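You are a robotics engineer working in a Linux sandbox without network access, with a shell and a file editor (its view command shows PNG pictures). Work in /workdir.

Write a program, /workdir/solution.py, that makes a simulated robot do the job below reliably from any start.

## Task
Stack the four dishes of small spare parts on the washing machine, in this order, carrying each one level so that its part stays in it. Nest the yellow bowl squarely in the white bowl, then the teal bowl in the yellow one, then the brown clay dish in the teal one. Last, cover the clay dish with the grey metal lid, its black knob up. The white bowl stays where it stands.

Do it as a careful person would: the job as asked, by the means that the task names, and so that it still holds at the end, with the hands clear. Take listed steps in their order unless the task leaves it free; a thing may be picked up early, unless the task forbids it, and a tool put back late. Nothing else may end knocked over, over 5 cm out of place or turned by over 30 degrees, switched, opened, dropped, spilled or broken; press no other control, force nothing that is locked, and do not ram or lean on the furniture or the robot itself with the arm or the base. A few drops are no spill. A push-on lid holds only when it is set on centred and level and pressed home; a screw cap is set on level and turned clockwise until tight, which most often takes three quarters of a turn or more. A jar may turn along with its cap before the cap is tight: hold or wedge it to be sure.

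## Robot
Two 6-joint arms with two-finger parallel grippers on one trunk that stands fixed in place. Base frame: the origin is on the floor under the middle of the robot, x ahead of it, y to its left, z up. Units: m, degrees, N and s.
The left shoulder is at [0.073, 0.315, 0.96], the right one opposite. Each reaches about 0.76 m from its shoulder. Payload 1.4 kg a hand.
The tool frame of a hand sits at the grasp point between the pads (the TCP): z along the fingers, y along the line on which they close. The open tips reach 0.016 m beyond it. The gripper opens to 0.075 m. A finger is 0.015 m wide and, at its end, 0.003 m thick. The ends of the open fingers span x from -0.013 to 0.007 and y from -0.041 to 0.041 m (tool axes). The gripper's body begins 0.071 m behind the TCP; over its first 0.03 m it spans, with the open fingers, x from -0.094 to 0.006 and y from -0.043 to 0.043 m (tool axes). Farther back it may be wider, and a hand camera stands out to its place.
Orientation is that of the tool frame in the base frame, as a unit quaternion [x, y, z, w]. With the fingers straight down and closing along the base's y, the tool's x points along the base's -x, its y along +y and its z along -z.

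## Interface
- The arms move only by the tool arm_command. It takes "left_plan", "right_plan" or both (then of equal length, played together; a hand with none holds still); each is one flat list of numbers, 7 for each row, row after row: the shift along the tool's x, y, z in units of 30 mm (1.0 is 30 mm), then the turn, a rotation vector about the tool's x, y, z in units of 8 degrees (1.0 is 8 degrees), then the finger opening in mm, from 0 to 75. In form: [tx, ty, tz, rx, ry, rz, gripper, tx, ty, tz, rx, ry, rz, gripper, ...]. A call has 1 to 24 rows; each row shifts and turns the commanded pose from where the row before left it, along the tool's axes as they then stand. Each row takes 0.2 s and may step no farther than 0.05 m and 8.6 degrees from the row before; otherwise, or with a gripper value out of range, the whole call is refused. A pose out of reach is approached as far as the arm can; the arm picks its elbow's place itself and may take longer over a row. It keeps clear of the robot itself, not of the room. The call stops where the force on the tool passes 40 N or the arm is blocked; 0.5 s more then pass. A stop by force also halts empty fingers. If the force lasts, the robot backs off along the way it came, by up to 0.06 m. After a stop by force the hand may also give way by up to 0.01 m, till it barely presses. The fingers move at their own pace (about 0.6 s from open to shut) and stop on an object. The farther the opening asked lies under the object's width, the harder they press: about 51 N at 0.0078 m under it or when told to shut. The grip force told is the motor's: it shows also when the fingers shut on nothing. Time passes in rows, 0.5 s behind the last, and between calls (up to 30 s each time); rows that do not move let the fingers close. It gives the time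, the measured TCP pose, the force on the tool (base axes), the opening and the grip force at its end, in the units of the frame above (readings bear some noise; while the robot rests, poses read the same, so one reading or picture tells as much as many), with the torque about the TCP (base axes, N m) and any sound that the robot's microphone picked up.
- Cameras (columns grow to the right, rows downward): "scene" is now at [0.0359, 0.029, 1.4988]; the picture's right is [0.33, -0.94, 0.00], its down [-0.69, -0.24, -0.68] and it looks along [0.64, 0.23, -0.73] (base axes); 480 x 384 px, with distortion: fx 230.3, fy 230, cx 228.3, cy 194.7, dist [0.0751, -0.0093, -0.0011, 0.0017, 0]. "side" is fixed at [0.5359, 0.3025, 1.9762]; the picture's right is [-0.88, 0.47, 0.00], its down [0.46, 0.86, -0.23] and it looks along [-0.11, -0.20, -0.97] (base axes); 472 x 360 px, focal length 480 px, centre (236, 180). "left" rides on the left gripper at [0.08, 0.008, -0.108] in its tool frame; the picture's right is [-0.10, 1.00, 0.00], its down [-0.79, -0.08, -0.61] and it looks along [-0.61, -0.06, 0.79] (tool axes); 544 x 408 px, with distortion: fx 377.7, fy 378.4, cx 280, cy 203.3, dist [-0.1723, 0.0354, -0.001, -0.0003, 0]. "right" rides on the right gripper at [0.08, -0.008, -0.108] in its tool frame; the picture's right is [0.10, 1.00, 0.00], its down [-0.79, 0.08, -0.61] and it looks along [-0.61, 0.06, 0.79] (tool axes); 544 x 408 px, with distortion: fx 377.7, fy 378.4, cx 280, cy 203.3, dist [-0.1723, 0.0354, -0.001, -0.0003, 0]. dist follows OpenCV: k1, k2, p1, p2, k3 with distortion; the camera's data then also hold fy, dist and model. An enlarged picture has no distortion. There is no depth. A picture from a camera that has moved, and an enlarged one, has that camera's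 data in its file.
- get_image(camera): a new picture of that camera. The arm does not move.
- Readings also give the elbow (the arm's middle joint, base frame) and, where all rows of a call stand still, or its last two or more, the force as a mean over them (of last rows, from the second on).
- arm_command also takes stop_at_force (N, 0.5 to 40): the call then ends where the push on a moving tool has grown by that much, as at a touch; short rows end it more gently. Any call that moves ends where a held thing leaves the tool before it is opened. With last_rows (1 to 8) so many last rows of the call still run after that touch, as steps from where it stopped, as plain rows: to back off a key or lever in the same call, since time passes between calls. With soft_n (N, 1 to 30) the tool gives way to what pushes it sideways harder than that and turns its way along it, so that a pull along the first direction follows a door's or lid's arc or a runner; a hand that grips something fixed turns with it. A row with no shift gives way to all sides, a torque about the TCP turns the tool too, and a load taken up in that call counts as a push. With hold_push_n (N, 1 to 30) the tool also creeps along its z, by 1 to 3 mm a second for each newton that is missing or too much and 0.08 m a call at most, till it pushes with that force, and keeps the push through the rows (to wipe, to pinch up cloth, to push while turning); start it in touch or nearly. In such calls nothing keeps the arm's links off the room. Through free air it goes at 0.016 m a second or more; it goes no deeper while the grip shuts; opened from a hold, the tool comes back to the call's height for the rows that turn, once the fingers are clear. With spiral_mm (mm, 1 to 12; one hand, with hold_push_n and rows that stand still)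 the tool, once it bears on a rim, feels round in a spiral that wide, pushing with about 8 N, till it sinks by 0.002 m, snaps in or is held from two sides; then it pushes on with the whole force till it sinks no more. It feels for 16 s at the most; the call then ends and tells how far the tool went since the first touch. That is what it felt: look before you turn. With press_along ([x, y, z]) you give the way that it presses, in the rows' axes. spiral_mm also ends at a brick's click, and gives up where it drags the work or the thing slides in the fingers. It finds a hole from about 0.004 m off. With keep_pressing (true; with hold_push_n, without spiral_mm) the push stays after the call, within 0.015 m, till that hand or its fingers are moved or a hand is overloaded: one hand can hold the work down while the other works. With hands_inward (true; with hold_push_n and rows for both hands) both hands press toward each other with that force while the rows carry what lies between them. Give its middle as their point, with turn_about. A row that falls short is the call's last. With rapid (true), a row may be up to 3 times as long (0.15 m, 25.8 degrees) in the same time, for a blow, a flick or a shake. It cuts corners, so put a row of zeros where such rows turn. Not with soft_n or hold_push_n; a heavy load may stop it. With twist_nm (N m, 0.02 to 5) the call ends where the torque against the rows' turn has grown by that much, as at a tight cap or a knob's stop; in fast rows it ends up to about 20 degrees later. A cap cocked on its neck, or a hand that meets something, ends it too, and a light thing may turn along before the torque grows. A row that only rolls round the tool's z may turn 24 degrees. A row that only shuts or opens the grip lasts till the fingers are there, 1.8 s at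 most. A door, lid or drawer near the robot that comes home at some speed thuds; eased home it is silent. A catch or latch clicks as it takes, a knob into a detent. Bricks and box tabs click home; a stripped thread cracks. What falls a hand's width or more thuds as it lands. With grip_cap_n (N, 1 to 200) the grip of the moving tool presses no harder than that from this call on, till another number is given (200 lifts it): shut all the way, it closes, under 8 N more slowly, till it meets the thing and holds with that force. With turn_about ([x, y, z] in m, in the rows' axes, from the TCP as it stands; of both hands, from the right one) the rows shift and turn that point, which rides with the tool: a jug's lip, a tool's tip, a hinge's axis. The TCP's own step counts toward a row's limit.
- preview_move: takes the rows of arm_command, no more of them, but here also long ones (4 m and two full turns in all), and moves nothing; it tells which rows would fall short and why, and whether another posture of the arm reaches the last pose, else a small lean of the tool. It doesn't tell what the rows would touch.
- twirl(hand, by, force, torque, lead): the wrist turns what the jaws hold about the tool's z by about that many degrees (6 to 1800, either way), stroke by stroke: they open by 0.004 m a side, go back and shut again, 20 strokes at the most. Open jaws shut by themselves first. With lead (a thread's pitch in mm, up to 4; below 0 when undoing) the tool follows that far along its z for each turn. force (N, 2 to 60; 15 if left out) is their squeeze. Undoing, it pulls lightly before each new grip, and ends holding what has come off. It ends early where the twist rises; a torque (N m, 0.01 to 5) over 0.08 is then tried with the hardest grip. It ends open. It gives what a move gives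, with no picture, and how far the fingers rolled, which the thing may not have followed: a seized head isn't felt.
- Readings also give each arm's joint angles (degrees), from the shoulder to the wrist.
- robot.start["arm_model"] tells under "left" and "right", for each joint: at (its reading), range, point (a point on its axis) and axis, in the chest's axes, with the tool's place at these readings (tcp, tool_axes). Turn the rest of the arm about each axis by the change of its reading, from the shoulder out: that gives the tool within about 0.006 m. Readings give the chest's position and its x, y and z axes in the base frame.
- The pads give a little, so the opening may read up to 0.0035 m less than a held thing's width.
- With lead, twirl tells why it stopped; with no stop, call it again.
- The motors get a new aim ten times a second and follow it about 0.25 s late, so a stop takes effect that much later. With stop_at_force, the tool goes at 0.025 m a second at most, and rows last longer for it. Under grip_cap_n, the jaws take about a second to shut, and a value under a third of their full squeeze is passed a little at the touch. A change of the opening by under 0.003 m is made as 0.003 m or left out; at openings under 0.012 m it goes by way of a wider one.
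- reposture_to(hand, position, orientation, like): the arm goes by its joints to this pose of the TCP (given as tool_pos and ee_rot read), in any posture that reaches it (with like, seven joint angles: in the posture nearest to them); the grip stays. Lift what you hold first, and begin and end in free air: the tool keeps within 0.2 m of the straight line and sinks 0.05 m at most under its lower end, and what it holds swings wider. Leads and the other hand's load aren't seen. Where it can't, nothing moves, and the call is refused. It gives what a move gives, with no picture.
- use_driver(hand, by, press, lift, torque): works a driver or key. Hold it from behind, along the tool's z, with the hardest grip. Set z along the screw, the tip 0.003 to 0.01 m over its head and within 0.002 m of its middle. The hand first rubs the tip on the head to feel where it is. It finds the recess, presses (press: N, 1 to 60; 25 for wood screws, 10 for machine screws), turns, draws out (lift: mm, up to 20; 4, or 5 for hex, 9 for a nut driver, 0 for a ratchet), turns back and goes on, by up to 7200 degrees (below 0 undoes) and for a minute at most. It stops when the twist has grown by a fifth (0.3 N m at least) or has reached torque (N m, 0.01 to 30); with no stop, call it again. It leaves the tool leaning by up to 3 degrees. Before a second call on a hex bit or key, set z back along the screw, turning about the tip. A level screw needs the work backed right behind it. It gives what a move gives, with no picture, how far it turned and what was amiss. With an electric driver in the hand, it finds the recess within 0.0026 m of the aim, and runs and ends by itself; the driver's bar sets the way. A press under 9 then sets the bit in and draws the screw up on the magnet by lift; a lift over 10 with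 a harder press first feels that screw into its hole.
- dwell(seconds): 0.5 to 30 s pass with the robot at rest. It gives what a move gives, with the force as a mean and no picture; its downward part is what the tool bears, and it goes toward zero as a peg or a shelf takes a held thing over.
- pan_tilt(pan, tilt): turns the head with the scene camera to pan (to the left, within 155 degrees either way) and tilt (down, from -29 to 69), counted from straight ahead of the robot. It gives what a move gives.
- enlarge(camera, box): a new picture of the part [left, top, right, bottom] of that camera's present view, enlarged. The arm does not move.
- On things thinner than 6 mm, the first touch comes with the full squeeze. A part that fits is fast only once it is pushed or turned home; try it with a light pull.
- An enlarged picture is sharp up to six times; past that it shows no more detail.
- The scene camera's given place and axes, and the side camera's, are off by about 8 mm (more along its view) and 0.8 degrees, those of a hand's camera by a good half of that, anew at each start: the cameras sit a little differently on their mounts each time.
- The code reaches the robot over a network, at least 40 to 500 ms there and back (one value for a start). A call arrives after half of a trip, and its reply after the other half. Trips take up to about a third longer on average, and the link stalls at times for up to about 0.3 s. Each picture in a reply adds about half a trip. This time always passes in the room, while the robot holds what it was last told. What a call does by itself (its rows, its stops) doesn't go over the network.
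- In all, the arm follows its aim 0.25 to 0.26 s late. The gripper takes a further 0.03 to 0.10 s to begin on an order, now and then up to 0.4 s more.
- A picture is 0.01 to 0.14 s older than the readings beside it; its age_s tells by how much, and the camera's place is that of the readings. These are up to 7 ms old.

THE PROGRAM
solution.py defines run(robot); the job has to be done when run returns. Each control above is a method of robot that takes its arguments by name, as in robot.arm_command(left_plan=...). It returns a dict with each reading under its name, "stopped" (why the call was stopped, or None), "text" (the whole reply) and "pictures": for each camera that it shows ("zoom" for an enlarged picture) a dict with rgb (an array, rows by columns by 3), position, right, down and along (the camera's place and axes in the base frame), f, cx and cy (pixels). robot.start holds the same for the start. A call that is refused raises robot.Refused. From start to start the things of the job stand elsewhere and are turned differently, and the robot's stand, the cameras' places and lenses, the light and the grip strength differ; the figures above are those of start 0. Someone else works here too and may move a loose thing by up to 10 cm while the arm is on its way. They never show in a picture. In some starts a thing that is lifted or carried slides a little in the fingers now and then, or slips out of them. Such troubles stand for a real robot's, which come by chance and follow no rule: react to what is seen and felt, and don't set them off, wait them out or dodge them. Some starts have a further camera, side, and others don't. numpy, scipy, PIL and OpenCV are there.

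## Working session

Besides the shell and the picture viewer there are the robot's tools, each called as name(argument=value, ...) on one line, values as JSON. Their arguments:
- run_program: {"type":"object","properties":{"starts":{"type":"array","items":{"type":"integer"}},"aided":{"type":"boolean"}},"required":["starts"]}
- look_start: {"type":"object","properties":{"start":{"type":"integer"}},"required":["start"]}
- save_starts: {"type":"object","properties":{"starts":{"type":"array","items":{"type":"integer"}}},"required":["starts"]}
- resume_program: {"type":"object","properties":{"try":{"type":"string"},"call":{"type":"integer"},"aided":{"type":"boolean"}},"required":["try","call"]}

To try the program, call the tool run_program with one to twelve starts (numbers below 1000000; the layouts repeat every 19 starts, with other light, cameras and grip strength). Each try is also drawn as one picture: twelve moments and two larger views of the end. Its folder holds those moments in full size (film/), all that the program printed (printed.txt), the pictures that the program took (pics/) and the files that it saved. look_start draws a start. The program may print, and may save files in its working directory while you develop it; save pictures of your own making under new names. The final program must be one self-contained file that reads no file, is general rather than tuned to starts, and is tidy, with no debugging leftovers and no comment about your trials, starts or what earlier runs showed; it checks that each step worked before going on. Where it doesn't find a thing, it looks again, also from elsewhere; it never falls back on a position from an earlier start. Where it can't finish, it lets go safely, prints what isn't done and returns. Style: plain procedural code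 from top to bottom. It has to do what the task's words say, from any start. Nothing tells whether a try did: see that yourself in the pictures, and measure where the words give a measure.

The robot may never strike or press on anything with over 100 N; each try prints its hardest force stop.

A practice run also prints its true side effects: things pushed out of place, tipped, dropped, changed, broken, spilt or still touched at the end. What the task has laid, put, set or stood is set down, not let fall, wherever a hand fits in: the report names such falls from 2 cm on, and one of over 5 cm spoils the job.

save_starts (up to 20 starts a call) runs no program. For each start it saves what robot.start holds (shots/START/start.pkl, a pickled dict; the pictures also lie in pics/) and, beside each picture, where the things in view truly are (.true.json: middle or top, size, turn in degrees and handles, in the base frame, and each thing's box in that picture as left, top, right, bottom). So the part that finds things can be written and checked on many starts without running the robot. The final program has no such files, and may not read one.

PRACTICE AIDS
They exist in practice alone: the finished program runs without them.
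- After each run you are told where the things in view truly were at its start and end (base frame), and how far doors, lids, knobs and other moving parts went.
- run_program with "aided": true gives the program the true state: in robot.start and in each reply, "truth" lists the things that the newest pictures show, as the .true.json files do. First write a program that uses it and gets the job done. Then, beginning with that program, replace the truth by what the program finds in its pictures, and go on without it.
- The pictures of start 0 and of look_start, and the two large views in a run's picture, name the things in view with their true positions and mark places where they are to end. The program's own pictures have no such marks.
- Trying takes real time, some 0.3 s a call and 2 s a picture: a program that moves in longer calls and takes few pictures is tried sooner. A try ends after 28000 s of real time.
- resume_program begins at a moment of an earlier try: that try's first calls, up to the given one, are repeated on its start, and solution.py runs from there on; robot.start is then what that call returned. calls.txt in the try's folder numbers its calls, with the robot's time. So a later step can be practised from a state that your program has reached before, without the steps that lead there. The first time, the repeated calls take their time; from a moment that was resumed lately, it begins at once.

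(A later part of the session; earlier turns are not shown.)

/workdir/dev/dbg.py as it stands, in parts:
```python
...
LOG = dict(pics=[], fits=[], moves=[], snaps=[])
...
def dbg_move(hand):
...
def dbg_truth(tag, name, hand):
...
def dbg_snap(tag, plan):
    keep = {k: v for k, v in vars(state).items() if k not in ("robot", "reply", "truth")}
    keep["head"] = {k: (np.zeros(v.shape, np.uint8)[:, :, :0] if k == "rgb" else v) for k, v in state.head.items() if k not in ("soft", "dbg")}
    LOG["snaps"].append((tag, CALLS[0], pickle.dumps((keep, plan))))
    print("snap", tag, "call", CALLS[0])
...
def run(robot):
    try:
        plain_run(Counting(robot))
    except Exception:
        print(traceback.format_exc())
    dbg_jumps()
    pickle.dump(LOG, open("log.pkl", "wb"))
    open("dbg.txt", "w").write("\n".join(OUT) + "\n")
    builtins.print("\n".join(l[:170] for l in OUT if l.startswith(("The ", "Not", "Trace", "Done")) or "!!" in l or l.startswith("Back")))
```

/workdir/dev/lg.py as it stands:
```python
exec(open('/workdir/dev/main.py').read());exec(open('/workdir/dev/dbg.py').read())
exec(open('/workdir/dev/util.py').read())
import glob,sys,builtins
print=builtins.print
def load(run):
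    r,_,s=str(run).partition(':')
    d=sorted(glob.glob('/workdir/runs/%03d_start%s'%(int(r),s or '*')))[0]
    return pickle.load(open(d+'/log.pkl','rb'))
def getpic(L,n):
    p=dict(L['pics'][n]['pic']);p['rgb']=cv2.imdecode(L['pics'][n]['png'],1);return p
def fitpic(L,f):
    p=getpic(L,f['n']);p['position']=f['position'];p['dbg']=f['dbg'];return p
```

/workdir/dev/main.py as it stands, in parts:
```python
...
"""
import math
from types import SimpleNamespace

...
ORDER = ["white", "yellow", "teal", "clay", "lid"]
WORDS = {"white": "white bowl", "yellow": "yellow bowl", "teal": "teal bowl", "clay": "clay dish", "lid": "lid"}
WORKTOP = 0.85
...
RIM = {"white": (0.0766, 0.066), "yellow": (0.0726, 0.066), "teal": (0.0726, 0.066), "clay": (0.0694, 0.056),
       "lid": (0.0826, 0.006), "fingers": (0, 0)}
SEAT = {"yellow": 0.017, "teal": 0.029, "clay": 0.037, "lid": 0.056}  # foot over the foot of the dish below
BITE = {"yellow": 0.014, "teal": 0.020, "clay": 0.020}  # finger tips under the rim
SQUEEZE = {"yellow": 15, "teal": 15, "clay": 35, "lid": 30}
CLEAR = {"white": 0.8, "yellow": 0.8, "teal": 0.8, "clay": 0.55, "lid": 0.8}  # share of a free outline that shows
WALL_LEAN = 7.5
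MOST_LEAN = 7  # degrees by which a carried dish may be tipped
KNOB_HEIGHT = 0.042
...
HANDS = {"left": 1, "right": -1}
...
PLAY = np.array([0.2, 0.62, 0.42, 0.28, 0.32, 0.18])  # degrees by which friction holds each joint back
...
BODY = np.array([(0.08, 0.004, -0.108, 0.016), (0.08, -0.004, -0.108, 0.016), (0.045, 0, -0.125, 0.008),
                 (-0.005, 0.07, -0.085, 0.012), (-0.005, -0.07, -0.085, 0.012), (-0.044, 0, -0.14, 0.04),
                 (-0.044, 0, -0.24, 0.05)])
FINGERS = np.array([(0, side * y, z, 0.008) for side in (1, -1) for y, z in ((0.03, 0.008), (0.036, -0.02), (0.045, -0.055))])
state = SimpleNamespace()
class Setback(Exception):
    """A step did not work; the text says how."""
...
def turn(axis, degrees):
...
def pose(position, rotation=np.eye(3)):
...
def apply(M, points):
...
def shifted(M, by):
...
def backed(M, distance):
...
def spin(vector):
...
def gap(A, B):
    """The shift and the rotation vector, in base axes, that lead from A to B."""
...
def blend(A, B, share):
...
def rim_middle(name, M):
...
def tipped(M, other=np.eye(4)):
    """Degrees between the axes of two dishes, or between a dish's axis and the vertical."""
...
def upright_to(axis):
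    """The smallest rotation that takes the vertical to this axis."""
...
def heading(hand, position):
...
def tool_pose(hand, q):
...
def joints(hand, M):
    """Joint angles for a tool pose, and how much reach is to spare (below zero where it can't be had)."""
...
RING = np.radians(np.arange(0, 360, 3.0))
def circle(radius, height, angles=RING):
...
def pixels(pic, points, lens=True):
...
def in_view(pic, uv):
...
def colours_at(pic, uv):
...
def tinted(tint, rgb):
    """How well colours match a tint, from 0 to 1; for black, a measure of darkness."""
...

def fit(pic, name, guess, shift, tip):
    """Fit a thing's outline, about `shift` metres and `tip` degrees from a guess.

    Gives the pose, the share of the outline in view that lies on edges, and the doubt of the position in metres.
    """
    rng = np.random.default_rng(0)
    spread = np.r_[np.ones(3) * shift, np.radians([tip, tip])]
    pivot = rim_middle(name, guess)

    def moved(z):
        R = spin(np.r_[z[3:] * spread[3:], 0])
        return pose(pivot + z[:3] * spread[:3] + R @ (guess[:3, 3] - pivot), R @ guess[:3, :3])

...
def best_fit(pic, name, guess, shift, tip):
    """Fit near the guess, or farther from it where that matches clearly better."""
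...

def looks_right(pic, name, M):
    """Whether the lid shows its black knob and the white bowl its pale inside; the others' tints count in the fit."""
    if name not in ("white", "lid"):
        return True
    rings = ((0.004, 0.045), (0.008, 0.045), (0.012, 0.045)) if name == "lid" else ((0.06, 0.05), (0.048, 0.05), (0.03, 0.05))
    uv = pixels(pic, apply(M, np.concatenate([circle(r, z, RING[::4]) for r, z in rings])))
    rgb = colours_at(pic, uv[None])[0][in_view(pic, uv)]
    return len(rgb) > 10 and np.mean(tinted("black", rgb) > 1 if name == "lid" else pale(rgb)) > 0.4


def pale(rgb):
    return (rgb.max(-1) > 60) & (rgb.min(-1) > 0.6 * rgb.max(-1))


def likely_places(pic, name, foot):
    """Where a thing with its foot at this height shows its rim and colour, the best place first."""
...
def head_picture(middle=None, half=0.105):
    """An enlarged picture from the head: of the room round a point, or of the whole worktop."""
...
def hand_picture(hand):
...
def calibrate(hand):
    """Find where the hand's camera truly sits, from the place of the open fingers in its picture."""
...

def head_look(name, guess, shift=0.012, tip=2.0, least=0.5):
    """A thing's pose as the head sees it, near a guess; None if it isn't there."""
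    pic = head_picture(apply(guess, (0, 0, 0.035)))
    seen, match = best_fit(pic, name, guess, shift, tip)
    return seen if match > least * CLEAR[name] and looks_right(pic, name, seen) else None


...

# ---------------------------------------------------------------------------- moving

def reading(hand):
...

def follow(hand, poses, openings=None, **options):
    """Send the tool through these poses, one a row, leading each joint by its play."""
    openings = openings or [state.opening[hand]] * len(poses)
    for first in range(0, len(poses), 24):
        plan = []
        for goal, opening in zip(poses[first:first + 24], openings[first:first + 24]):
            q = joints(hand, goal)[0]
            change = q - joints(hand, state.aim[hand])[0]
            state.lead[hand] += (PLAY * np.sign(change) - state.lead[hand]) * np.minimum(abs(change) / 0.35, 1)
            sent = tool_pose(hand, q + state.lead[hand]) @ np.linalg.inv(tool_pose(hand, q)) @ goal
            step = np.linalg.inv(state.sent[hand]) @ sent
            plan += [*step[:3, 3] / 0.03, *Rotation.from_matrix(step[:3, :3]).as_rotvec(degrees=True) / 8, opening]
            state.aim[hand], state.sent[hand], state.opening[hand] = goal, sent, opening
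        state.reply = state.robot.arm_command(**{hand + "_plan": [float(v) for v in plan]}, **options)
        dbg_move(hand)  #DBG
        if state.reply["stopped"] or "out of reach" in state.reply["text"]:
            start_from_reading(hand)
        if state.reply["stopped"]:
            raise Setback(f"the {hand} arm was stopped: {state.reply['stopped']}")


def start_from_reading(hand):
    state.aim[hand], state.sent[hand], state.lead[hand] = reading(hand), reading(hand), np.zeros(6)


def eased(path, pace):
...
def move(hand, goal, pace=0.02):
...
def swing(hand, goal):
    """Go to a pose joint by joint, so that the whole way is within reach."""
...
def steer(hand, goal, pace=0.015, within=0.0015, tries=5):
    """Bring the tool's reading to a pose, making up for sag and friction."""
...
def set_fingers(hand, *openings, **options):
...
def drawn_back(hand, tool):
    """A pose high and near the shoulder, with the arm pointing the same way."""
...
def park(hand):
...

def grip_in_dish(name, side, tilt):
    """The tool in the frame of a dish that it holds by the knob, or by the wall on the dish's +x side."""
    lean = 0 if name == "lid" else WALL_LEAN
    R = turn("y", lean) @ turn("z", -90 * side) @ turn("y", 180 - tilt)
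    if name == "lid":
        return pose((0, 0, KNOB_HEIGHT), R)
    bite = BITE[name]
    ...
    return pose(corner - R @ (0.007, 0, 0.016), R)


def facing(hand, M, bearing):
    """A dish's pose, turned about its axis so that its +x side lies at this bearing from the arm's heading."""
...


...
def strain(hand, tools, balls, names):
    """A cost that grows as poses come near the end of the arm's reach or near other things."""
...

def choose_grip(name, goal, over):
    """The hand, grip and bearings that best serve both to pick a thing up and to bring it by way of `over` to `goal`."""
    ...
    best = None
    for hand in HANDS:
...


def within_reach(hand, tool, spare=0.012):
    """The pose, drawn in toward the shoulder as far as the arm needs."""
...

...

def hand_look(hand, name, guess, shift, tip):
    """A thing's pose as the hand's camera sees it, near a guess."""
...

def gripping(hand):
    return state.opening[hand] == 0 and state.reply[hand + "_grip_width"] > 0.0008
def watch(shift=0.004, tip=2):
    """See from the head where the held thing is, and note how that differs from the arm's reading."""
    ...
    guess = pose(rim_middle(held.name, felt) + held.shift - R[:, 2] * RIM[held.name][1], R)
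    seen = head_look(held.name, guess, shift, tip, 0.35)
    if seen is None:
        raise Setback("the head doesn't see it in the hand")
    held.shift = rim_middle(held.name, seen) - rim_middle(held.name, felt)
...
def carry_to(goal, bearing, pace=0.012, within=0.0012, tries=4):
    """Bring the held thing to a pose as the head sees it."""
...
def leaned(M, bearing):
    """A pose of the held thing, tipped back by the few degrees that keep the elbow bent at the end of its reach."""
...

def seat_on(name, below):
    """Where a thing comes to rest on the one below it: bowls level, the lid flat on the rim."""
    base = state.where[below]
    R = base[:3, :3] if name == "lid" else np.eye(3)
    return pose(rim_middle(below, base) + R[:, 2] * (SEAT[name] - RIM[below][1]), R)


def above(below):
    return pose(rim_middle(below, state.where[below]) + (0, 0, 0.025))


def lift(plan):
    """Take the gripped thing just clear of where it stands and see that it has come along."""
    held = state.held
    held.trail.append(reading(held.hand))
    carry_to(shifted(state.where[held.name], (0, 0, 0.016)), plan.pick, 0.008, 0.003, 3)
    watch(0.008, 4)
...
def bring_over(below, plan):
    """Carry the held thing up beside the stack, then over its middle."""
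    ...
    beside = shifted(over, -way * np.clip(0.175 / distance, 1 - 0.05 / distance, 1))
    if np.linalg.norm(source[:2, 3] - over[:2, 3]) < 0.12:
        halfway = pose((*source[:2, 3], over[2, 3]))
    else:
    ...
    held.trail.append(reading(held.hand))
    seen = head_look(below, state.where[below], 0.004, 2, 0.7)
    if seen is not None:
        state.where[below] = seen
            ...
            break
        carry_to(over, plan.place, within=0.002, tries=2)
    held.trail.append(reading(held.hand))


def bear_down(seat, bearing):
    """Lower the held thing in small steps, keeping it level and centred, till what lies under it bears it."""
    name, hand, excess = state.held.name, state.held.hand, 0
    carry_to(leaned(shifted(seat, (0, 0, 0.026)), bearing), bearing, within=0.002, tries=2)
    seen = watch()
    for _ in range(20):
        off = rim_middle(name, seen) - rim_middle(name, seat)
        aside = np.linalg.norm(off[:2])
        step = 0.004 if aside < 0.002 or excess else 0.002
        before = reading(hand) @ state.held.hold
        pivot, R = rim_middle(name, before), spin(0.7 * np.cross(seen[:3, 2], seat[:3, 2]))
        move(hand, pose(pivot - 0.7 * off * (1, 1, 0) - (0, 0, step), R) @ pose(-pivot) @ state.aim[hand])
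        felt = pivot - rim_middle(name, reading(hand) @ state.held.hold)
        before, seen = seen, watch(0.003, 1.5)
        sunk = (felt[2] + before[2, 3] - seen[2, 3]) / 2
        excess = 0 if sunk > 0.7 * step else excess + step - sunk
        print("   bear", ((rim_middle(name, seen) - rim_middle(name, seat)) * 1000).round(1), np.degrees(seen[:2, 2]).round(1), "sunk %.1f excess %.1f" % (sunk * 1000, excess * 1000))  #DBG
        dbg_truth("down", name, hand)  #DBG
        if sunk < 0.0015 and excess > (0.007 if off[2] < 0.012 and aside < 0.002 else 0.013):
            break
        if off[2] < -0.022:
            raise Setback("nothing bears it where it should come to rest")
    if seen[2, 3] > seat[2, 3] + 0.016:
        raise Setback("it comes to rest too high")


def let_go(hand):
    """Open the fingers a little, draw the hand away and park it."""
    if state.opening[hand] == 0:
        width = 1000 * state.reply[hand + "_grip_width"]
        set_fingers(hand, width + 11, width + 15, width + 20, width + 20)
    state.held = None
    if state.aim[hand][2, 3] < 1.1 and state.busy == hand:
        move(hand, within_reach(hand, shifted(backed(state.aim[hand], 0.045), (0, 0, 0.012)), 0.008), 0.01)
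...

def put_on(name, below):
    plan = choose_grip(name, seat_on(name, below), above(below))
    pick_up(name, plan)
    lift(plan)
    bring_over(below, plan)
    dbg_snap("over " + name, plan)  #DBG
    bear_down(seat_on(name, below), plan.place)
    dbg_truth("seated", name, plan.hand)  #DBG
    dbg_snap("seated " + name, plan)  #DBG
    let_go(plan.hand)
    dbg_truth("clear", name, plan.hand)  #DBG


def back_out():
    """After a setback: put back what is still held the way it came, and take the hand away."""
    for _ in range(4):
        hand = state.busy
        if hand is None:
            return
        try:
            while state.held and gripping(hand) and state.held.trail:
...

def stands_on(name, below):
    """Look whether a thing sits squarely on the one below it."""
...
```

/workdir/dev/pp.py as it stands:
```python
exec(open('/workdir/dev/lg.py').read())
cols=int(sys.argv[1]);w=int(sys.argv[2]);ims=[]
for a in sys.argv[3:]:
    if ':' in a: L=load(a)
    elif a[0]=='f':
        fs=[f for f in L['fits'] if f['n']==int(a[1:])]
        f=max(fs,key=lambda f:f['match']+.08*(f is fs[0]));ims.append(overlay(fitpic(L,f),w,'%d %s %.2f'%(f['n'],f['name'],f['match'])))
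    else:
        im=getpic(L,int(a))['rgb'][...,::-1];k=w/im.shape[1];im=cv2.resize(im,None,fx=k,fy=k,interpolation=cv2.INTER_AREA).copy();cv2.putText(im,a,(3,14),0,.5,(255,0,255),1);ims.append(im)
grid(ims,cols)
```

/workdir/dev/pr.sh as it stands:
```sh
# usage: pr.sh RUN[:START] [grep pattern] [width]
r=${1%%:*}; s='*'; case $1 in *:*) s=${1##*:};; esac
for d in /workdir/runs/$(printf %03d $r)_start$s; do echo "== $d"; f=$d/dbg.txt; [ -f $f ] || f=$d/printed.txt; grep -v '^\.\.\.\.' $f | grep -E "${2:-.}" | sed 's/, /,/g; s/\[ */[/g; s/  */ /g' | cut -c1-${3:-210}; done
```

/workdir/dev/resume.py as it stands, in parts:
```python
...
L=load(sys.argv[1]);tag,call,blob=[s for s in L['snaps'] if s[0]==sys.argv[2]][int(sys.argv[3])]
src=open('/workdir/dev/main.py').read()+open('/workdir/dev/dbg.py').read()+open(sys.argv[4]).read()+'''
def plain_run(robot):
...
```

```bash
cd /workdir && for s in 2 9; do sh dev/pr.sh 13:$s . 200 | awk '/plan clay/{n++} n==1' | head -10; done; sh dev/pr.sh 13:1 . 170 | awk '/plan lid/{n++} n>=1' | grep -v SETB | head -22
```

```text
plan clay left 120 120 45 0.4
 fit 47 left clay d [8.1 6.7 -9. ] tilt [1.8 -1.5] m 0.56 c 1 dbt 0.6 err [1. 2. -13.]
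 fit 48 left clay d [-1. 0.3 2.8] tilt [2. -1.5] m 0.59 c 1 dbt 1.0 err [-0. 2. -10.]
 fit 49 left clay d [7.3 0.6 1.8] tilt [2.2 -1.5] m 0.54 c 1 dbt 0.4 err [7. 3. -8.]
 fit 49 left clay d [-1. -1.5 6.7] tilt [5.9 -1.8] m 0.65 c 1 dbt 0.4 err [-3. 1. -3.]
 fit 50 left clay d [-1.9 -1.7 -2.8] tilt [2.7 -1.7] m 0.53 c 1 dbt 1.9 err [-4. -1. -6.]
 fit 51 left clay d [0.2 1.6 -1.4] tilt [2.8 -1.6] m 0.56 c 1 dbt 1.7 err [-3. 1. -8.]
 fit 52 left clay d [11.4 0.2 -1.8] tilt [2.5 -1.6] m 0.56 c 1 dbt 0.5 err [8. 1. -9.]
The clay dish: the fingers don't get round it.
 SETBACK t 234.6 w 0.0448 0.0 F [-8.0,0.2,-1.7] lag [-1. -0. 1.] | teal [0.587,0.111,0.93] 3 115.0 | clay [0.707,0.28,0.878] 0 90.0 | part [0. 0.] 0
plan clay left 120 120 50 2.6
 fit 49 left clay d [5.6 -12. 9.4] tilt [-3.4 -1. ] m 0.59 c 1 dbt 0.6 err [9. 4. 12.]
 fit 50 left clay d [3.8 -0.5 -0.8] tilt [-2.5 -0.8] m 0.63 c 1 dbt 1.5 err [12. 4. 12.]
 fit 51 left clay d [5.7 2.6 -1.3] tilt [-2.7 -0.9] m 0.65 c 1 dbt 1.0 err [18. 6. 10.]
 fit 52 left clay d [0.1 -1.8 1.3] tilt [-2.7 -0.9] m 0.67 c 1 dbt 0.9 err [18. 4. 12.]
 fit 53 left clay d [1.3 -1.5 -1.8] tilt [-3.3 -0.5] m 0.61 c 1 dbt 2.8 err [20. 3. 10.]
 fit 54 left clay d [-6.6 -2.6 0.6] tilt [-2.8 -0.7] m 0.63 c 1 dbt 2.3 err [13. 0. 10.]
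The clay dish: the fingers don't get round it.
 SETBACK t 205.1 w 0.045 0.0 F [-8.2,0.6,-0.9] lag [-0. 0. 1.] | teal [0.617,0.109,0.935] 1 96.0 | clay [0.736,0.28,0.878] 0 90.0 | part [0. 0.] 0
 fit 55 scene clay d [-26.5 -4.8 -3.4] tilt [-1.3 -0.8] m 0.49 c 1 dbt 1.3 err [-150. -166. 96.]
plan lid left 90 90 45 0.4
 fit 126 left lid d [-4.4 -15.1 12.3] tilt [1. 2.4] m 0.81 c 1 dbt 0.6 err [2. -5. 8.]
 fit 127 left lid d [4.4 0.7 5.6] tilt [3.7 0.9] m 0.15 c 0 dbt 0.7 err [-52. 17. 14.]
 fit 127 left lid d [18.1 -3.7 21.9] tilt [5.4 3.3] m 0.26 c 0 dbt 1.1 err [-38. 13. 30.]
The lid: it is no longer where it was seen.
 fit 128 scene lid d [-0.2 -15. -2. ] tilt [7.4 -2.7] m 0.33 c 0 dbt 2.8 err [7. 221. 141.]
 fit 129 scene lid d [-8.4 -20.2 3.3] tilt [-0.3 1.3] m 0.15 c 0 dbt 4.0 err [-62. 11. -1.]
 fit 129 scene lid d [31.6 -17. 28.9] tilt [-0. -2.8] m 0.29 c 1 dbt 2.6 err [-22. 13. 25.]
 fit 131 scene lid d [-0.3 -0.3 -0.1] tilt [-0.1 -0.4] m 0.86 c 1 dbt 1.3 err [5. 9. -4.]
 fit 132 scene clay d [0.2 0.1 -0.2] tilt [-1.8 -1. ] m 0.49 c 1 dbt 1.3 err [-11. -270. 87.]
snap begin lid call 373
plan lid right -90 -90 55 2.9
 fit 133 right lid d [-1.7 -5.4 12.4] tilt [-1.6 -0.5] m 0.75 c 1 dbt 0.6 err [2. 4. 9.]
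 fit 134 right lid d [-0.8 -0.1 -0.4] tilt [-1.6 -0.4] m 0.61 c 0 dbt 0.4 err [2. 4. 8.]
The lid: it is no longer where it was seen.
 fit 135 scene lid d [1.3 -14.7 -3.3] tilt [7.3 -2.4] m 0.33 c 0 dbt 2.8 err [9. 222. 140.]
 fit 135 scene lid d [60.3 6. -78.2] tilt [-7.1 -2.2] m 0.47 c 0 dbt 3.1 err [64. 242. 65.]
 fit 136 scene lid d [-0.1 -0. 0.1] tilt [-0.1 -0.4] m 0.85 c 1 dbt 1.3 err [5. 9. -3.]
 fit 137 scene clay d [0. -0. -0.] tilt [-1.8 -1. ] m 0.49 c 1 dbt 1.3 err [-11. -270. 87.]
snap begin lid call 387
plan lid right -90 -90 55 2.9
 fit 138 right lid d [-1.8 -4.5 12.4] tilt [-1.5 -0.4] m 0.74 c 0 dbt 0.6 err [2. 5. 9.]
```

```bash
cd /workdir && python3 dev/pp.py 3 400 13:1 133 134 13:2 f47 f48 f52 13:9 f54
```

```text
(no output)
```

View /workdir/pics/m.png

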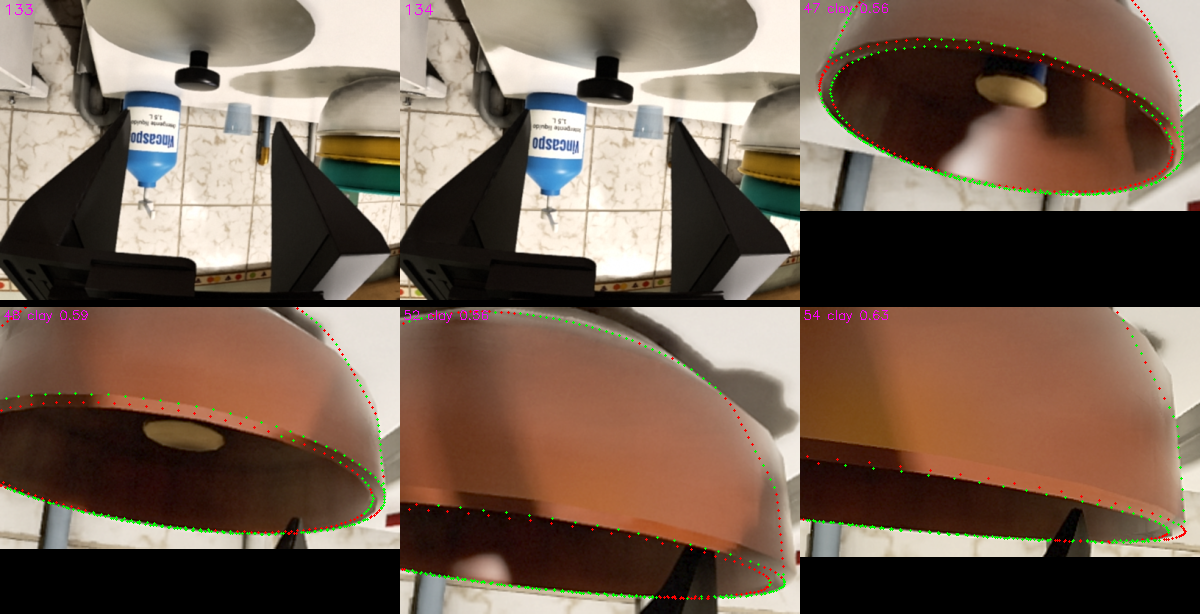

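```bash
cd /workdir && python3 - <<'EOF'
s=open('dev/main.py').read()
s=s.replace('''def fit(pic, name, guess, shift, tip):
    """Fit a thing's outline, about `shift` metres and `tip` degrees from a guess.
''','''def fit(pic, name, guess, shift, tip, axes=np.eye(3)):
    """Fit a thing's outline, about `shift` metres (along the given axes) and `tip` degrees from a guess.
''')
s=s.replace("return pose(pivot + z[:3] * spread[:3] + R @","return pose(pivot + axes @ (z[:3] * spread[:3]) + R @")
a=s.index('def looks_right(');b=s.index('def pale(')
s=s[:a]+'''def looks_right(pic, name, M):
    """Whether a dish shows its colour inside its rim, or the lid its black knob."""
    radius, height = (0.014, 0.04) if name == "lid" else (RIM[name][0], RIM[name][1] - 0.008)
    uv = pixels(pic, apply(M, np.concatenate([circle(share * radius, height, RING[::4]) for share in (0.4, 0.6, 0.8)])))
    rgb = colours_at(pic, uv[None])[0][in_view(pic, uv)]
    shows = tinted("black", rgb) > 1 if name == "lid" else pale(rgb) if name == "white" else tinted(name, rgb) > 0.3
    pic["shows"] = np.mean(shows) if len(rgb) else 0  #DBG
    return len(rgb) > 10 and np.mean(shows) > (0.4 if name in ("white", "lid") else 0.15)


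'''+s[b:]
open('dev/main.py','w').write(s)
EOF
cat > dev/t4.py <<'EOF'
exec(open('/workdir/dev/lg.py').read())
import collections
C={"clay": 0.028, "lid": 0.023}
R=collections.defaultdict(list)
for run in sys.argv[1:]:
    L=load(run)
    for f in L['fits']:
        if f['name']=='fingers' or f['n'] is None or f['match']<.25: continue
        P=L['pics'][f['n']];t=P['truth'].get(f['name'])
        if not t: continue
        e=np.linalg.norm(apply(f['M'],(0,0,C.get(f['name'],.033)))-t['centre'])
        p=fitpic(L,f);looks_right(p,f['name'],f['M'])
        R[(f['name'],P['cam']=='scene',bool(e<.035))].append((round(float(p['shows']),2),run,f['n']))
for k in sorted(R):
    v=sorted(R[k]);print(k,len(v),v[:5] if k[2] else v[-4:])
EOF
python3 dev/t4.py 11:0 12:3 12:5 13:17 13:14 13:9 13:1 13:2 13:4 13:6 13:7
```

```text
('clay', False, False) 112 [(0.0, '13:9', 86), (0.0, '13:9', 87), (0.0, '13:9', 87), (0.01, '13:2', 90)]
('clay', False, True) 88 [(0.73, '13:17', 49), (0.73, '13:17', 49), (0.76, '13:17', 50), (0.78, '13:17', 50), (0.82, '13:17', 51)]
('clay', True, False) 301 [(0.0, '13:9', 89), (0.72, '13:14', 59), (0.87, '11:0', 50), (0.87, '11:0', 50)]
('clay', True, True) 217 [(0.28, '13:6', 113), (0.28, '13:6', 113), (0.3, '11:0', 70), (0.31, '11:0', 70), (0.31, '13:6', 92)]
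('lid', False, False) 1 [(0.0, '13:1', 127)]
('lid', False, True) 110 [(0.9, '13:1', 138), (0.9, '13:1', 138), (0.9, '13:1', 142), (0.9, '13:1', 142), (0.91, '13:1', 133)]
('lid', True, False) 19 [(0.04, '11:0', 100), (0.04, '11:0', 110), (0.07, '11:0', 71), (0.96, '13:1', 129)]
('lid', True, True) 302 [(0.61, '12:5', 67), (0.61, '12:5', 67), (0.74, '12:5', 66), (0.74, '12:5', 66), (0.74, '13:6', 70)]
('teal', False, True) 80 [(0.97, '12:5', 27), (0.97, '12:5', 27), (0.97, '13:1', 27), (0.97, '13:1', 27), (0.98, '12:5', 25)]
('teal', True, True) 322 [(0.04, '13:17', 33), (0.04, '13:17', 33), (0.04, '13:17', 41), (0.04, '13:17', 41), (0.04, '13:17', 42)]
('white', True, True) 44 [(0.83, '13:14', 16), (0.83, '13:14', 16), (0.86, '13:7', 14), (0.87, '13:7', 14), (0.91, '11:0', 15)]
('yellow', False, True) 88 [(0.9, '13:14', 12), (0.9, '13:14', 12), (0.91, '12:3', 11), (0.92, '11:0', 11), (0.92, '11:0', 11)]
('yellow', True, False) 2 [(0.96, '13:7', 28), (0.98, '13:7', 27)]
('yellow', True, True) 354 [(0.69, '13:7', 19), (0.69, '13:7', 19), (0.7, '13:7', 17), (0.7, '13:7', 18), (0.7, '13:7', 18)]
```

```bash
cd /workdir && cat > dev/t5.py <<'EOF'
exec(open('/workdir/dev/lg.py').read())
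np.set_printoptions(precision=1,suppress=True,linewidth=220,floatmode='fixed')
dbg_fit=lambda *a:None
rng=np.random.default_rng(1)
for run in sys.argv[1:]:
    L=load(run);done=set();line=run
    for tag,call,blob in L['snaps']:
        if not tag.startswith('over') or tag in done: continue
        done.add(tag);name=tag.split()[1];below=ORDER[ORDER.index(name)-1]
        keep,plan=pickle.loads(blob);B=keep['where'][below]
        tool=keep['held'].trail[-1]
        n=max(i for i,P in enumerate(L['pics']) if P['cam']=='scene' and np.linalg.norm(P['tools'][plan.hand][:3,3]-tool[:3,3])<.006 and i<min([f['n'] for f in L['fits'] if f['name'] in ORDER[ORDER.index(name)+1:] and L['pics'][f['n']]['cam']!='scene']+[999]))
        p=getpic(L,n)
        M,m,_=fit(p,below,B,.003,.5)
        ms=[]
        for k in range(8):
            a=k*np.pi/4;d=rng.uniform(.02,.06)
            ms.append(fit(p,below,shifted(B,(d*np.cos(a),d*np.sin(a),0)),.003,.5)[1])
        line+=' | %s %d m %.2f d%s wrong %.2f %.2f'%(below,n,m,(M[:3,3]-B[:3,3])*1000,np.median(ms),max(ms))
    print(line)
EOF
python3 dev/t5.py 13:17 13:14 13:9 13:1 13:2 13:4 13:6 13:7
```

```text
Traceback (most recent call last):
  File "/workdir/dev/t5.py", line 12, in <module>
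    n=max(i for i,P in enumerate(L['pics']) if P['cam']=='scene' and np.linalg.norm(P['tools'][plan.hand][:3,3]-tool[:3,3])<.006 and i<min([f['n'] for f in L['fits'] if f['name'] in ORDER[ORDER.index(name)+1:] and L['pics'][f['n']]['cam']!='scene']+[999]))
ValueError: max() iterable argument is empty
```

```bash
cd /workdir && python3 - <<'EOF'
s=open('dev/t5.py').read()
a=s.index('        n=max(');b=s.index('        p=getpic')
s=s[:a]+'''        d=glob.glob('/workdir/runs/%03d_start%s'%(int(run.split(':')[0]),run.split(':')[1]))[0]
        T=float(open(d+'/calls.txt').read().split('\\n')[call-1].split()[1])
        n=max(i for i,P in enumerate(L['pics']) if P['t']<=T+.01)
'''+s[b:]
open('dev/t5.py','w').write(s)
EOF
python3 dev/t5.py 13:17 13:14 13:9 13:1 13:2 13:4 13:6 13:7
```

```text
13:17 | white 14 m 0.46 d[-0.3 -0.3  0.1] wrong 0.24 0.28 | yellow 36 m 0.31 d[-0.4 -0.1  0.1] wrong 0.06 0.25 | teal 63 m 0.03 d[-1.7  1.6 -1.5] wrong 0.03 0.07
13:14 | white 17 m 0.39 d[ 0.8 -0.1 -1.1] wrong 0.18 0.25 | yellow 41 m 0.38 d[-0.3 -0.2  0.6] wrong 0.05 0.27 | teal 62 m 0.45 d[-0.6  0.1  0.5] wrong 0.03 0.07 | clay 84 m 0.25 d[-0.6 -0.1  0.4] wrong 0.08 0.19
13:9 | white 16 m 0.42 d[ 0.1 -0.4 -0.6] wrong 0.19 0.27 | yellow 39 m 0.39 d[0.1 0.1 0.3] wrong 0.06 0.15 | teal 65 m 0.05 d[-1.5  0.0 -0.9] wrong 0.03 0.09
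13:1 | white 15 m 0.47 d[-0.3 -0.3 -0.0] wrong 0.20 0.24 | yellow 32 m 0.30 d[ 0.7  0.1 -0.2] wrong 0.05 0.09 | teal 58 m 0.04 d[-1.0  0.2 -1.7] wrong 0.02 0.07
13:2 | white 14 m 0.42 d[-0.2 -0.3 -0.3] wrong 0.20 0.28 | yellow 36 m 0.37 d[-0.5  0.0  0.6] wrong 0.05 0.19 | teal 63 m 0.03 d[ 0.6 -1.2  0.9] wrong 0.04 0.09
13:4 | white 15 m 0.46 d[-0.1  0.0  0.5] wrong 0.20 0.35 | yellow 32 m 0.40 d[-0.2 -0.1  0.3] wrong 0.04 0.25 | teal 50 m 0.51 d[-0.4  0.2  0.4] wrong 0.05 0.07 | clay 68 m 0.25 d[ 0.8  0.4 -1.6] wrong 0.09 0.23
13:6 | white 15 m 0.41 d[ 0.2 -0.2 -0.3] wrong 0.17 0.20 | yellow 33 m 0.34 d[ 0.0 -0.1  0.7] wrong 0.05 0.07 | teal 52 m 0.48 d[-0.3 -0.0  0.5] wrong 0.04 0.07 | clay 74 m 0.20 d[ 0.0 -0.2  0.3] wrong 0.09 0.12
13:7 | white 16 m 0.41 d[ 0.5 -0.2 -0.4] wrong 0.17 0.32
```

```bash
cd /workdir && python3 - <<'EOF'
s=open('dev/main.py').read()
def sub(old,new,count=1):
    global s
    assert s.count(old)>=1,old
    s=s.replace(old,new,count)
def between(a,b,new):
    global s
    i=s.index(a);j=s.index(b,i) if b else len(s)
    s=s[:i]+new+s[j:]
sub('BITE = {"yellow": 0.014, "teal": 0.020, "clay": 0.020}','BITE = {"yellow": 0.018, "teal": 0.023, "clay": 0.027, "lid": 0}')
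sub('"clay": 35, "lid": 30}','"clay": 45, "lid": 30}')
sub('WALL_LEAN = 7.5\n','COVERED = {"white": 0.33, "yellow": 0.2, "teal": 0.2, "clay": 0.13}  # the least that shows under a held dish\nWALL_LEAN = 7.5\n')

between('def head_look(','# ---------------------------------------------------------------------------- moving','''def head_look(name, guess, shift, tip):
    """The pose of a thing that stands free, as the head sees it near a guess; None if it isn't there."""
    pic = head_picture(apply(guess, (0, 0, 0.035)))
    seen, match = best_fit(pic, name, guess, shift, tip)
    return seen if match > 0.55 * CLEAR[name] and looks_right(pic, name, seen) else None


def look_from_hand(hand):
    """A picture of the worktop from the hand's camera."""
    swing(hand, tool_pose(hand, (heading(hand, np.array([0.6, 0.07])), -10, 90, 70, 0, 0)))
    pic = hand_picture(hand)
    park(hand)
    return pic


def find(name, *guesses):
    """Find a thing afresh: where it is expected, else all over the worktop, from the head and then from each hand."""
    guesses += (state.where[name],) if name in state.where else ()
    for guess in guesses:
        seen = head_look(name, guess, 0.008, 4)
        if seen is not None:
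            return seen
    feet = {round(z, 2) for z in [state.worktop] + [M[2, 3] for M in guesses]}
    taken = [M[:2, 3] for other, M in state.where.items() if other != name and other not in state.stack]
    for viewer in ("head", "left", "right", "head"):
        pic = head_picture() if viewer == "head" else look_from_hand(viewer)
        for guess in (guess for foot in sorted(feet) for guess in likely_places(pic, name, foot)):
            if any(np.linalg.norm(place - guess[:2, 3]) < 0.07 for place in taken):
                continue
            seen = head_look(name, guess, 0.015, 2)
            if seen is None and viewer != "head":
                near, match = best_fit(pic, name, guess, 0.015, 4)
                seen = near if match > 0.6 * CLEAR[name] and looks_right(pic, name, near) else None
            if seen is not None:
                return seen
    raise Setback(f"the {WORDS[name]} is nowhere to be seen")


''')

between('def follow(','def start_from_reading','''def follow(hand, poses, openings=None, **options):
    """Send the tool through these poses, one a row, leading each joint by its play."""
    openings = openings or [state.opening[hand]] * len(poses)
    for first in range(0, len(poses), 24):
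        plan, aim, sent, lead = [], state.aim[hand], state.sent[hand], state.lead[hand]
        for goal, opening in zip(poses[first:first + 24], openings[first:first + 24]):
            q = joints(hand, goal)[0]
            change = q - joints(hand, aim)[0]
            lead = lead + (PLAY * np.sign(change) - lead) * np.minimum(abs(change) / 0.35, 1)
            led = tool_pose(hand, q + lead) @ np.linalg.inv(tool_pose(hand, q)) @ goal
            step = np.linalg.inv(sent) @ led
            plan += [*step[:3, 3] / 0.03, *Rotation.from_matrix(step[:3, :3]).as_rotvec(degrees=True) / 8, opening]
            aim, sent = goal, led
        try:
            state.reply = state.robot.arm_command(**{hand + "_plan": [float(v) for v in plan]}, **options)
        except state.robot.Refused as refusal:
            raise Setback(f"the {hand} arm refused a move: {refusal}") from refusal
        state.aim[hand], state.sent[hand], state.lead[hand], state.opening[hand] = aim, sent, lead, opening
        dbg_move(hand)  #DBG
        if state.reply["stopped"] or "out of reach" in state.reply["text"]:
            start_from_reading(hand)
            raise Setback(f"the {hand} arm didn't get there: {state.reply['stopped'] or 'out of reach'}")


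''')

between('def grip_in_dish(','def facing(','''def grip_in_dish(name, side, tilt, bite):
    """The tool in the frame of a dish that it holds by the knob, or by the wall on the dish's +x side."""
    lean = 0 if name == "lid" else WALL_LEAN
    R = turn("y", lean) @ turn("z", -90 * side) @ turn("y", 180 - tilt)
    if name == "lid":
        return pose((0, 0, KNOB_HEIGHT), R)
    bite = min(bite, 0.047 * math.cos(math.radians(tilt)))
    corner = (0.068 - bite * math.tan(math.radians(lean)), -side * bite * math.tan(math.radians(tilt)) / 2, RIM[name][1] - bite)
    return pose(corner - R @ (0.007, 0, 0.016), R)


''')

between('def choose_grip(','def within_reach(','''def choose_grip(name, below):
    """The hand, grip and bearings that best serve both to pick a thing up and to lower it on the stack."""
    others = [other for other in state.where if other != name]
    source, seat, bite = state.where[name], seat_on(name, below), BITE[name]
    if on_stack(name):
        bite = np.clip(rim_middle(name, source)[2] - rim_middle(below, state.where[below])[2] - 0.004, 0.01, bite)
    plans = []
    for hand, side, tilt in itertools.product(HANDS, (1, -1), range(35, 66, 5)):
        grip = grip_in_dish(name, side, tilt, bite)
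        picks, places = [], []
        for bearing in side * (np.arange(60, 121, 15) if name == "lid" else np.arange(110, 161, 10)):
            bias = abs(abs(bearing) - (90 if name == "lid" else 125)) / 60
            failures = sum(tried[:2] == (name, hand) and abs(tried[2] - bearing) < 15 for tried in state.failed)
            tool = facing(hand, source, bearing) @ grip
            tools = (backed(tool, 0.09), backed(tool, 0.045), tool, shifted(tool, (0, 0, 0.02)))
            picks.append((bias + max(0, failures - 0.5) + strain(hand, tools, np.r_[BODY, FINGERS], others), bearing))
            tools = [facing(hand, M, bearing) @ grip for M in (above(below), seat)]
            places.append((bias + strain(hand, tools + [backed(tools[1], 0.05)], BODY, others), bearing))
        cost = min(picks)[0] + min(places)[0] + abs(tilt - 42) / 12 + 1.5 * (side != HANDS[hand])
        plans.append(SimpleNamespace(cost=cost, hand=hand, grip=grip, pick=min(picks)[1], place=min(places)[1]))
        plans[-1].tilt = tilt  #DBG
    best = min(plans, key=lambda plan: plan.cost)  #DBG
    print("plan", name, best.hand, best.pick, best.place, best.tilt, round(best.cost, 1))  #DBG
    return min(plans, key=lambda plan: plan.cost)


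''')

between('def hand_look(','def gripping(','''def hand_look(hand, name, guess, shift, tip, bearing=None):
    """A thing's pose as the hand's camera sees it, near a guess.

    With the bearing of a hand that is already at it, the view is too close to tell distance or tilt, and these are kept.
    """
    pic = hand_picture(hand)
    if bearing is None:
        seen, match = best_fit(pic, name, guess, shift, tip)
    else:
        seen, match, _ = fit(pic, name, guess, shift * np.array([1, 0.15, 0.8]), tip, facing(hand, guess, bearing)[:3, :3])
    if match < 0.4 * CLEAR[name] or not looks_right(pic, name, seen):
        raise Setback("it is no longer where it was seen")
    return seen


def pick_up(name, plan):
    """Close in on a thing by the hand's camera and grip it."""
    hand, seen = plan.hand, state.where[name]
    view = backed(facing(hand, seen, plan.pick) @ plan.grip, 0.10)
    state.busy = hand
    swing(hand, drawn_back(hand, view))
    swing(hand, within_reach(hand, shifted(view, (0, 0, 0.06))))
    move(hand, within_reach(hand, view))
    calibrate(hand)
    seen = hand_look(hand, name, seen, 0.015, 4)
    steer(hand, backed(facing(hand, seen, plan.pick) @ plan.grip, 0.045), within=0.003, tries=3)
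    if name != "lid":
        set_fingers(hand, 45)
    seen = hand_look(hand, name, seen, 0.005, 2)
    for _ in range(3):
        steer(hand, facing(hand, seen, plan.pick) @ plan.grip, within=0.002)
        seen = hand_look(hand, name, seen, 0.004, 0.1, plan.pick)
        miss = np.linalg.norm(gap(reading(hand), facing(hand, seen, plan.pick) @ plan.grip)[0])
        if miss < 0.003:
            break
    if miss > 0.008:
        raise Setback("the fingers don't get round it")
    dbg_truth("before close", name, hand)  #DBG
    set_fingers(hand, *((60, 50) if name == "lid" else (36, 28, 22)))
    set_fingers(hand, 0, 0, grip_cap_n=5)
    dbg_truth("touch", name, hand)  #DBG
    set_fingers(hand, 0, 0, grip_cap_n=SQUEEZE[name])
    dbg_truth("closed", name, hand)  #DBG
    if not gripping(hand):
        raise Setback("the fingers shut on nothing")
    felt = facing(hand, seen, plan.pick)
    state.held = SimpleNamespace(name=name, hand=hand, hold=np.linalg.inv(reading(hand)) @ felt, trail=[],
                                 shift=rim_middle(name, state.where[name]) - rim_middle(name, felt),
                                 rotation=upright_to(state.where[name][:3, 2]) @ upright_to(felt[:3, 2]).T)


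''')

sub('''    seen = head_look(held.name, guess, shift, tip, 0.35)
    if seen is None:
        raise''','''    held.picture = head_picture(apply(guess, (0, 0, 0.025)))
    seen, match = best_fit(held.picture, held.name, guess, shift, tip)
    if match < 0.35 * CLEAR[held.name]:
        raise''')

between('def seat_on(','def lift(','')
sub('def grip_in_dish(','''def seat_on(name, below):
    """Where a thing comes to rest on the one below it: bowls level, the lid flat on the rim."""
    base = state.where[below]
    R = base[:3, :3] if name == "lid" else np.eye(3)
    return pose(rim_middle(below, base) + R[:, 2] * (SEAT[name] - RIM[below][1]), R)


def above(below):
    return pose(rim_middle(below, state.where[below]) + (0, 0, 0.025))


def on_stack(name):
    return np.linalg.norm(state.where[name][:2, 3] - state.where[state.stack[-1]][:2, 3]) < 0.1


def grip_in_dish(''')
sub("    if np.linalg.norm(source[:2, 3] - over[:2, 3]) < 0.12:\n","    if on_stack(held.name):\n")
sub("    seen = head_look(below, state.where[below], 0.004, 2, 0.7)\n","    seen = head_look(below, state.where[below], 0.004, 2)\n")
sub('''        carry_to(over, plan.place, within=0.002, tries=2)
    held.trail.append(reading(held.hand))
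''','''        carry_to(over, plan.place, within=0.002, tries=2)
    held.trail.append(reading(held.hand))
    seen, match, _ = fit(held.picture, below, state.where[below], 0.003, 0.5)
    if match < COVERED[below] or np.linalg.norm(gap(seen, state.where[below])[0]) > 0.005:
        if state.doubted.get(below) is None or np.linalg.norm(gap(state.doubted[below], state.where[below])[0]) > 0.004:
            state.doubted[below] = state.where[below]
            raise Setback(f"the {WORDS[below]} doesn't show under it")
''')

between('def bear_down(','def let_go(','''def bear_down(seat, bearing):
    """Lower the held thing in small steps, level and centred, till what lies under it bears all its weight."""
    name, hand, excess = state.held.name, state.held.hand, 0
    carry_to(leaned(shifted(seat, (0, 0, 0.026)), bearing), bearing, within=0.002, tries=2)
    seen = watch()
    for _ in range(25):
        off = rim_middle(name, seen) - rim_middle(name, seat)
        aside, tool, aim = np.linalg.norm(off[:2]), reading(hand), state.aim[hand]
        step = 0.004 if aside < 0.002 or excess else 0.002
        height, sag = aim[2, 3] - step, aim[2, 3] - tool[2, 3]
        if excess > 0.002 and sag > 0:
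            aim = blend(aim, tool, min(1, step / sag))  # the arm unbends as the load leaves it
        pivot = rim_middle(name, tool @ state.held.hold)
        if excess <= 0.002 or aside > 0.003:
            aim = pose(pivot - 0.7 * off, spin(0.7 * np.cross(seen[:3, 2], seat[:3, 2]))) @ pose(-pivot) @ aim
            height += aim[2, 3] + 0.7 * off[2] - (height + step) if excess <= 0.002 else 0
        move(hand, pose((*aim[:2, 3], height), aim[:3, :3]))
        felt = pivot - rim_middle(name, reading(hand) @ state.held.hold)
        before, seen = seen, watch(0.003, 1.5)
        sunk = (felt[2] + before[2, 3] - seen[2, 3]) / 2
        excess = 0 if sunk > 0.7 * step else excess + step - sunk
        print("   bear", ((rim_middle(name, seen) - rim_middle(name, seat)) * 1000).round(1), np.degrees(seen[:2, 2]).round(1), "sunk %.1f excess %.1f" % (sunk * 1000, excess * 1000))  #DBG
        dbg_truth("down", name, hand)  #DBG
        if sunk < 0.0015 and sag < 0.008 and excess > (0.007 if off[2] < 0.012 and aside < 0.003 else 0.013):
            break
        if off[2] < -0.022:
            raise Setback("nothing bears it where it should come to rest")
    if seen[2, 3] > seat[2, 3] + 0.016:
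        raise Setback("it comes to rest too high")
    move(hand, shifted(reading(hand), (0, 0, 0.001)))


''')
sub('''        height, sag = aim[2, 3] - step, aim[2, 3] - tool[2, 3]
        if excess > 0.002 and sag > 0:
            aim = blend(aim, tool, min(1, step / sag))  # the arm unbends as the load leaves it
        pivot = rim_middle(name, tool @ state.held.hold)
        if excess <= 0.002 or aside > 0.003:
            aim = pose(pivot - 0.7 * off, spin(0.7 * np.cross(seen[:3, 2], seat[:3, 2]))) @ pose(-pivot) @ aim
            height += aim[2, 3] + 0.7 * off[2] - (height + step) if excess <= 0.002 else 0
        move(hand, pose((*aim[:2, 3], height), aim[:3, :3]))
''','''        touching, sag = excess > 0.002, aim[2, 3] - tool[2, 3]
        relief = np.clip(sag, 0, step) * touching
        aim = blend(aim, tool, relief / max(sag, 1e-6))  # the arm unbends as the load leaves it
        pivot = rim_middle(name, tool @ state.held.hold)
        if not touching or aside > 0.003:
            aim = pose(pivot - 0.7 * off * (1, 1, 0), spin(0.7 * np.cross(seen[:3, 2], seat[:3, 2]))) @ pose(-pivot) @ aim
        move(hand, shifted(aim, (0, 0, relief - step)))
''')

between('def put_on(','def back_out(','''def put_on(name, below):
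    """One go at setting a thing on the stack; the hands are clear afterwards."""
    plan = choose_grip(name, below)
    try:
        pick_up(name, plan)
        lift(plan)
        bring_over(below, plan)
        dbg_snap("over " + name, plan)  #DBG
        bear_down(seat_on(name, below), plan.place)
        dbg_truth("seated", name, plan.hand)  #DBG
        let_go(plan.hand)
        dbg_truth("clear", name, plan.hand)  #DBG
    except Setback as setback:
        print(f"The {WORDS[name]}: {setback}.")
        dbg_truth("SETBACK", name, plan.hand)  #DBG
        state.failed.append((name, plan.hand, plan.pick))
        back_out()


''')

between('def stands_on(',None,'''def sits_squarely(name, below, most_tilt):
    """Whether a thing, as last seen, is seated on the one below it. A level bowl at the seat's height can only be nested."""
    seat = seat_on(name, below)
    off = rim_middle(name, state.where[name]) - rim_middle(name, seat)
    print("   stands?", name, (off * 1000).round(1), np.degrees(state.where[name][:2, 2]).round(1))  #DBG
    centred = np.linalg.norm(off[:2]) < (0.01 if name == "lid" else 0.11)
    return centred and -0.01 < off[2] < 0.012 and tipped(state.where[name], seat) < most_tilt


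def follow_stack(name):
    """Note that the stack stands under this thing."""
    for lower in state.stack:
        if lower != name:
            state.where[lower] = pose((*rim_middle(name, state.where[name])[:2], state.where[lower][2, 3]), state.where[lower][:3, :3])


def stack_up():
    goes = dict.fromkeys(ORDER, 0)
    while len(state.stack) < len(ORDER):
        below, name = ORDER[len(state.stack) - 1:len(state.stack) + 1]
        if goes[name] == 6:
            raise Setback(f"the {WORDS[name]} won't go on the stack")
        goes[name] += 1
        dbg_snap("begin " + name, None)  #DBG
        put_on(name, below)
        state.where[name] = find(name, seat_on(name, below))
        if sits_squarely(name, below, 6 if goes[name] < 3 else 10):
            follow_stack(name)
            state.stack.append(name)
        elif not on_stack(name):
            state.home[name] = state.where[name]
            state.where[below] = find(below)
            if below != "white" and not sits_squarely(below, state.stack[-2], 10):
                state.stack.pop()
            else:
                follow_stack(below)
        for other in ORDER[ORDER.index(name) + 1:]:
            state.where[other] = state.home[other] = find(other)


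def run(robot):
    state.robot, state.reply, state.head = robot, robot.start, robot.start["pictures"]["scene"]
    state.aim, state.sent, state.lead = {}, {}, {}
    for hand in HANDS:
        start_from_reading(hand)
    state.opening = {hand: 75 for hand in HANDS}
    state.mount, state.where, state.doubted, state.failed = {}, {}, {}, []
    state.stack, state.worktop, state.busy, state.held = ["white"], WORKTOP, None, None
    try:
        for hand in HANDS:
            move(hand, shifted(state.aim[hand], (0, 0, 0.09)))
            park(hand)
            calibrate(hand)
        for name in ORDER[1:] + ORDER[:1]:
            state.where[name] = find(name)
        state.worktop = np.median([M[2, 3] for M in state.where.values()])
        state.home = dict(state.where)
        stack_up()
        print("Done: the dishes are stacked and covered.")
    except (Setback, robot.Refused) as trouble:
        print(f"Giving up: {trouble}.")
        print("Not stacked: " + ", ".join(WORDS[name] for name in ORDER[len(state.stack):]) + ".")
''')
sub("import math\n","import itertools\nimport math\n")
open('dev/main.py','w').write(s)
d=open('dev/dbg.py').read()
d=d.replace('''    LOG["snaps"].append(''','''    if keep.get("held"):
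        keep["held"] = SimpleNamespace(**{k: v for k, v in vars(keep["held"]).items() if k != "picture"})
    LOG["snaps"].append(''')
d=d.replace('''l.startswith("Back")''','''l.startswith(("Back", "Giving"))''').replace('l[:170]','l[:120]')
open('dev/dbg.py','w').write(d)
EOF
cat > dev/x3.py <<'EOF'
def exp(plan):
    name = state.held.name; below = state.stack[-1]
    bear_down(seat_on(name, below), plan.place)
    dbg_truth("seated", name, plan.hand)
    let_go(plan.hand)
    dbg_truth("clear", name, plan.hand)
    state.where[name] = find(name, seat_on(name, below))
    sits_squarely(name, below, 6)
EOF
python3 dev/resume.py 13:6 "over clay" 0 dev/x3.py | cut -c1-20
```

```text
call 153 [('begin ye
```

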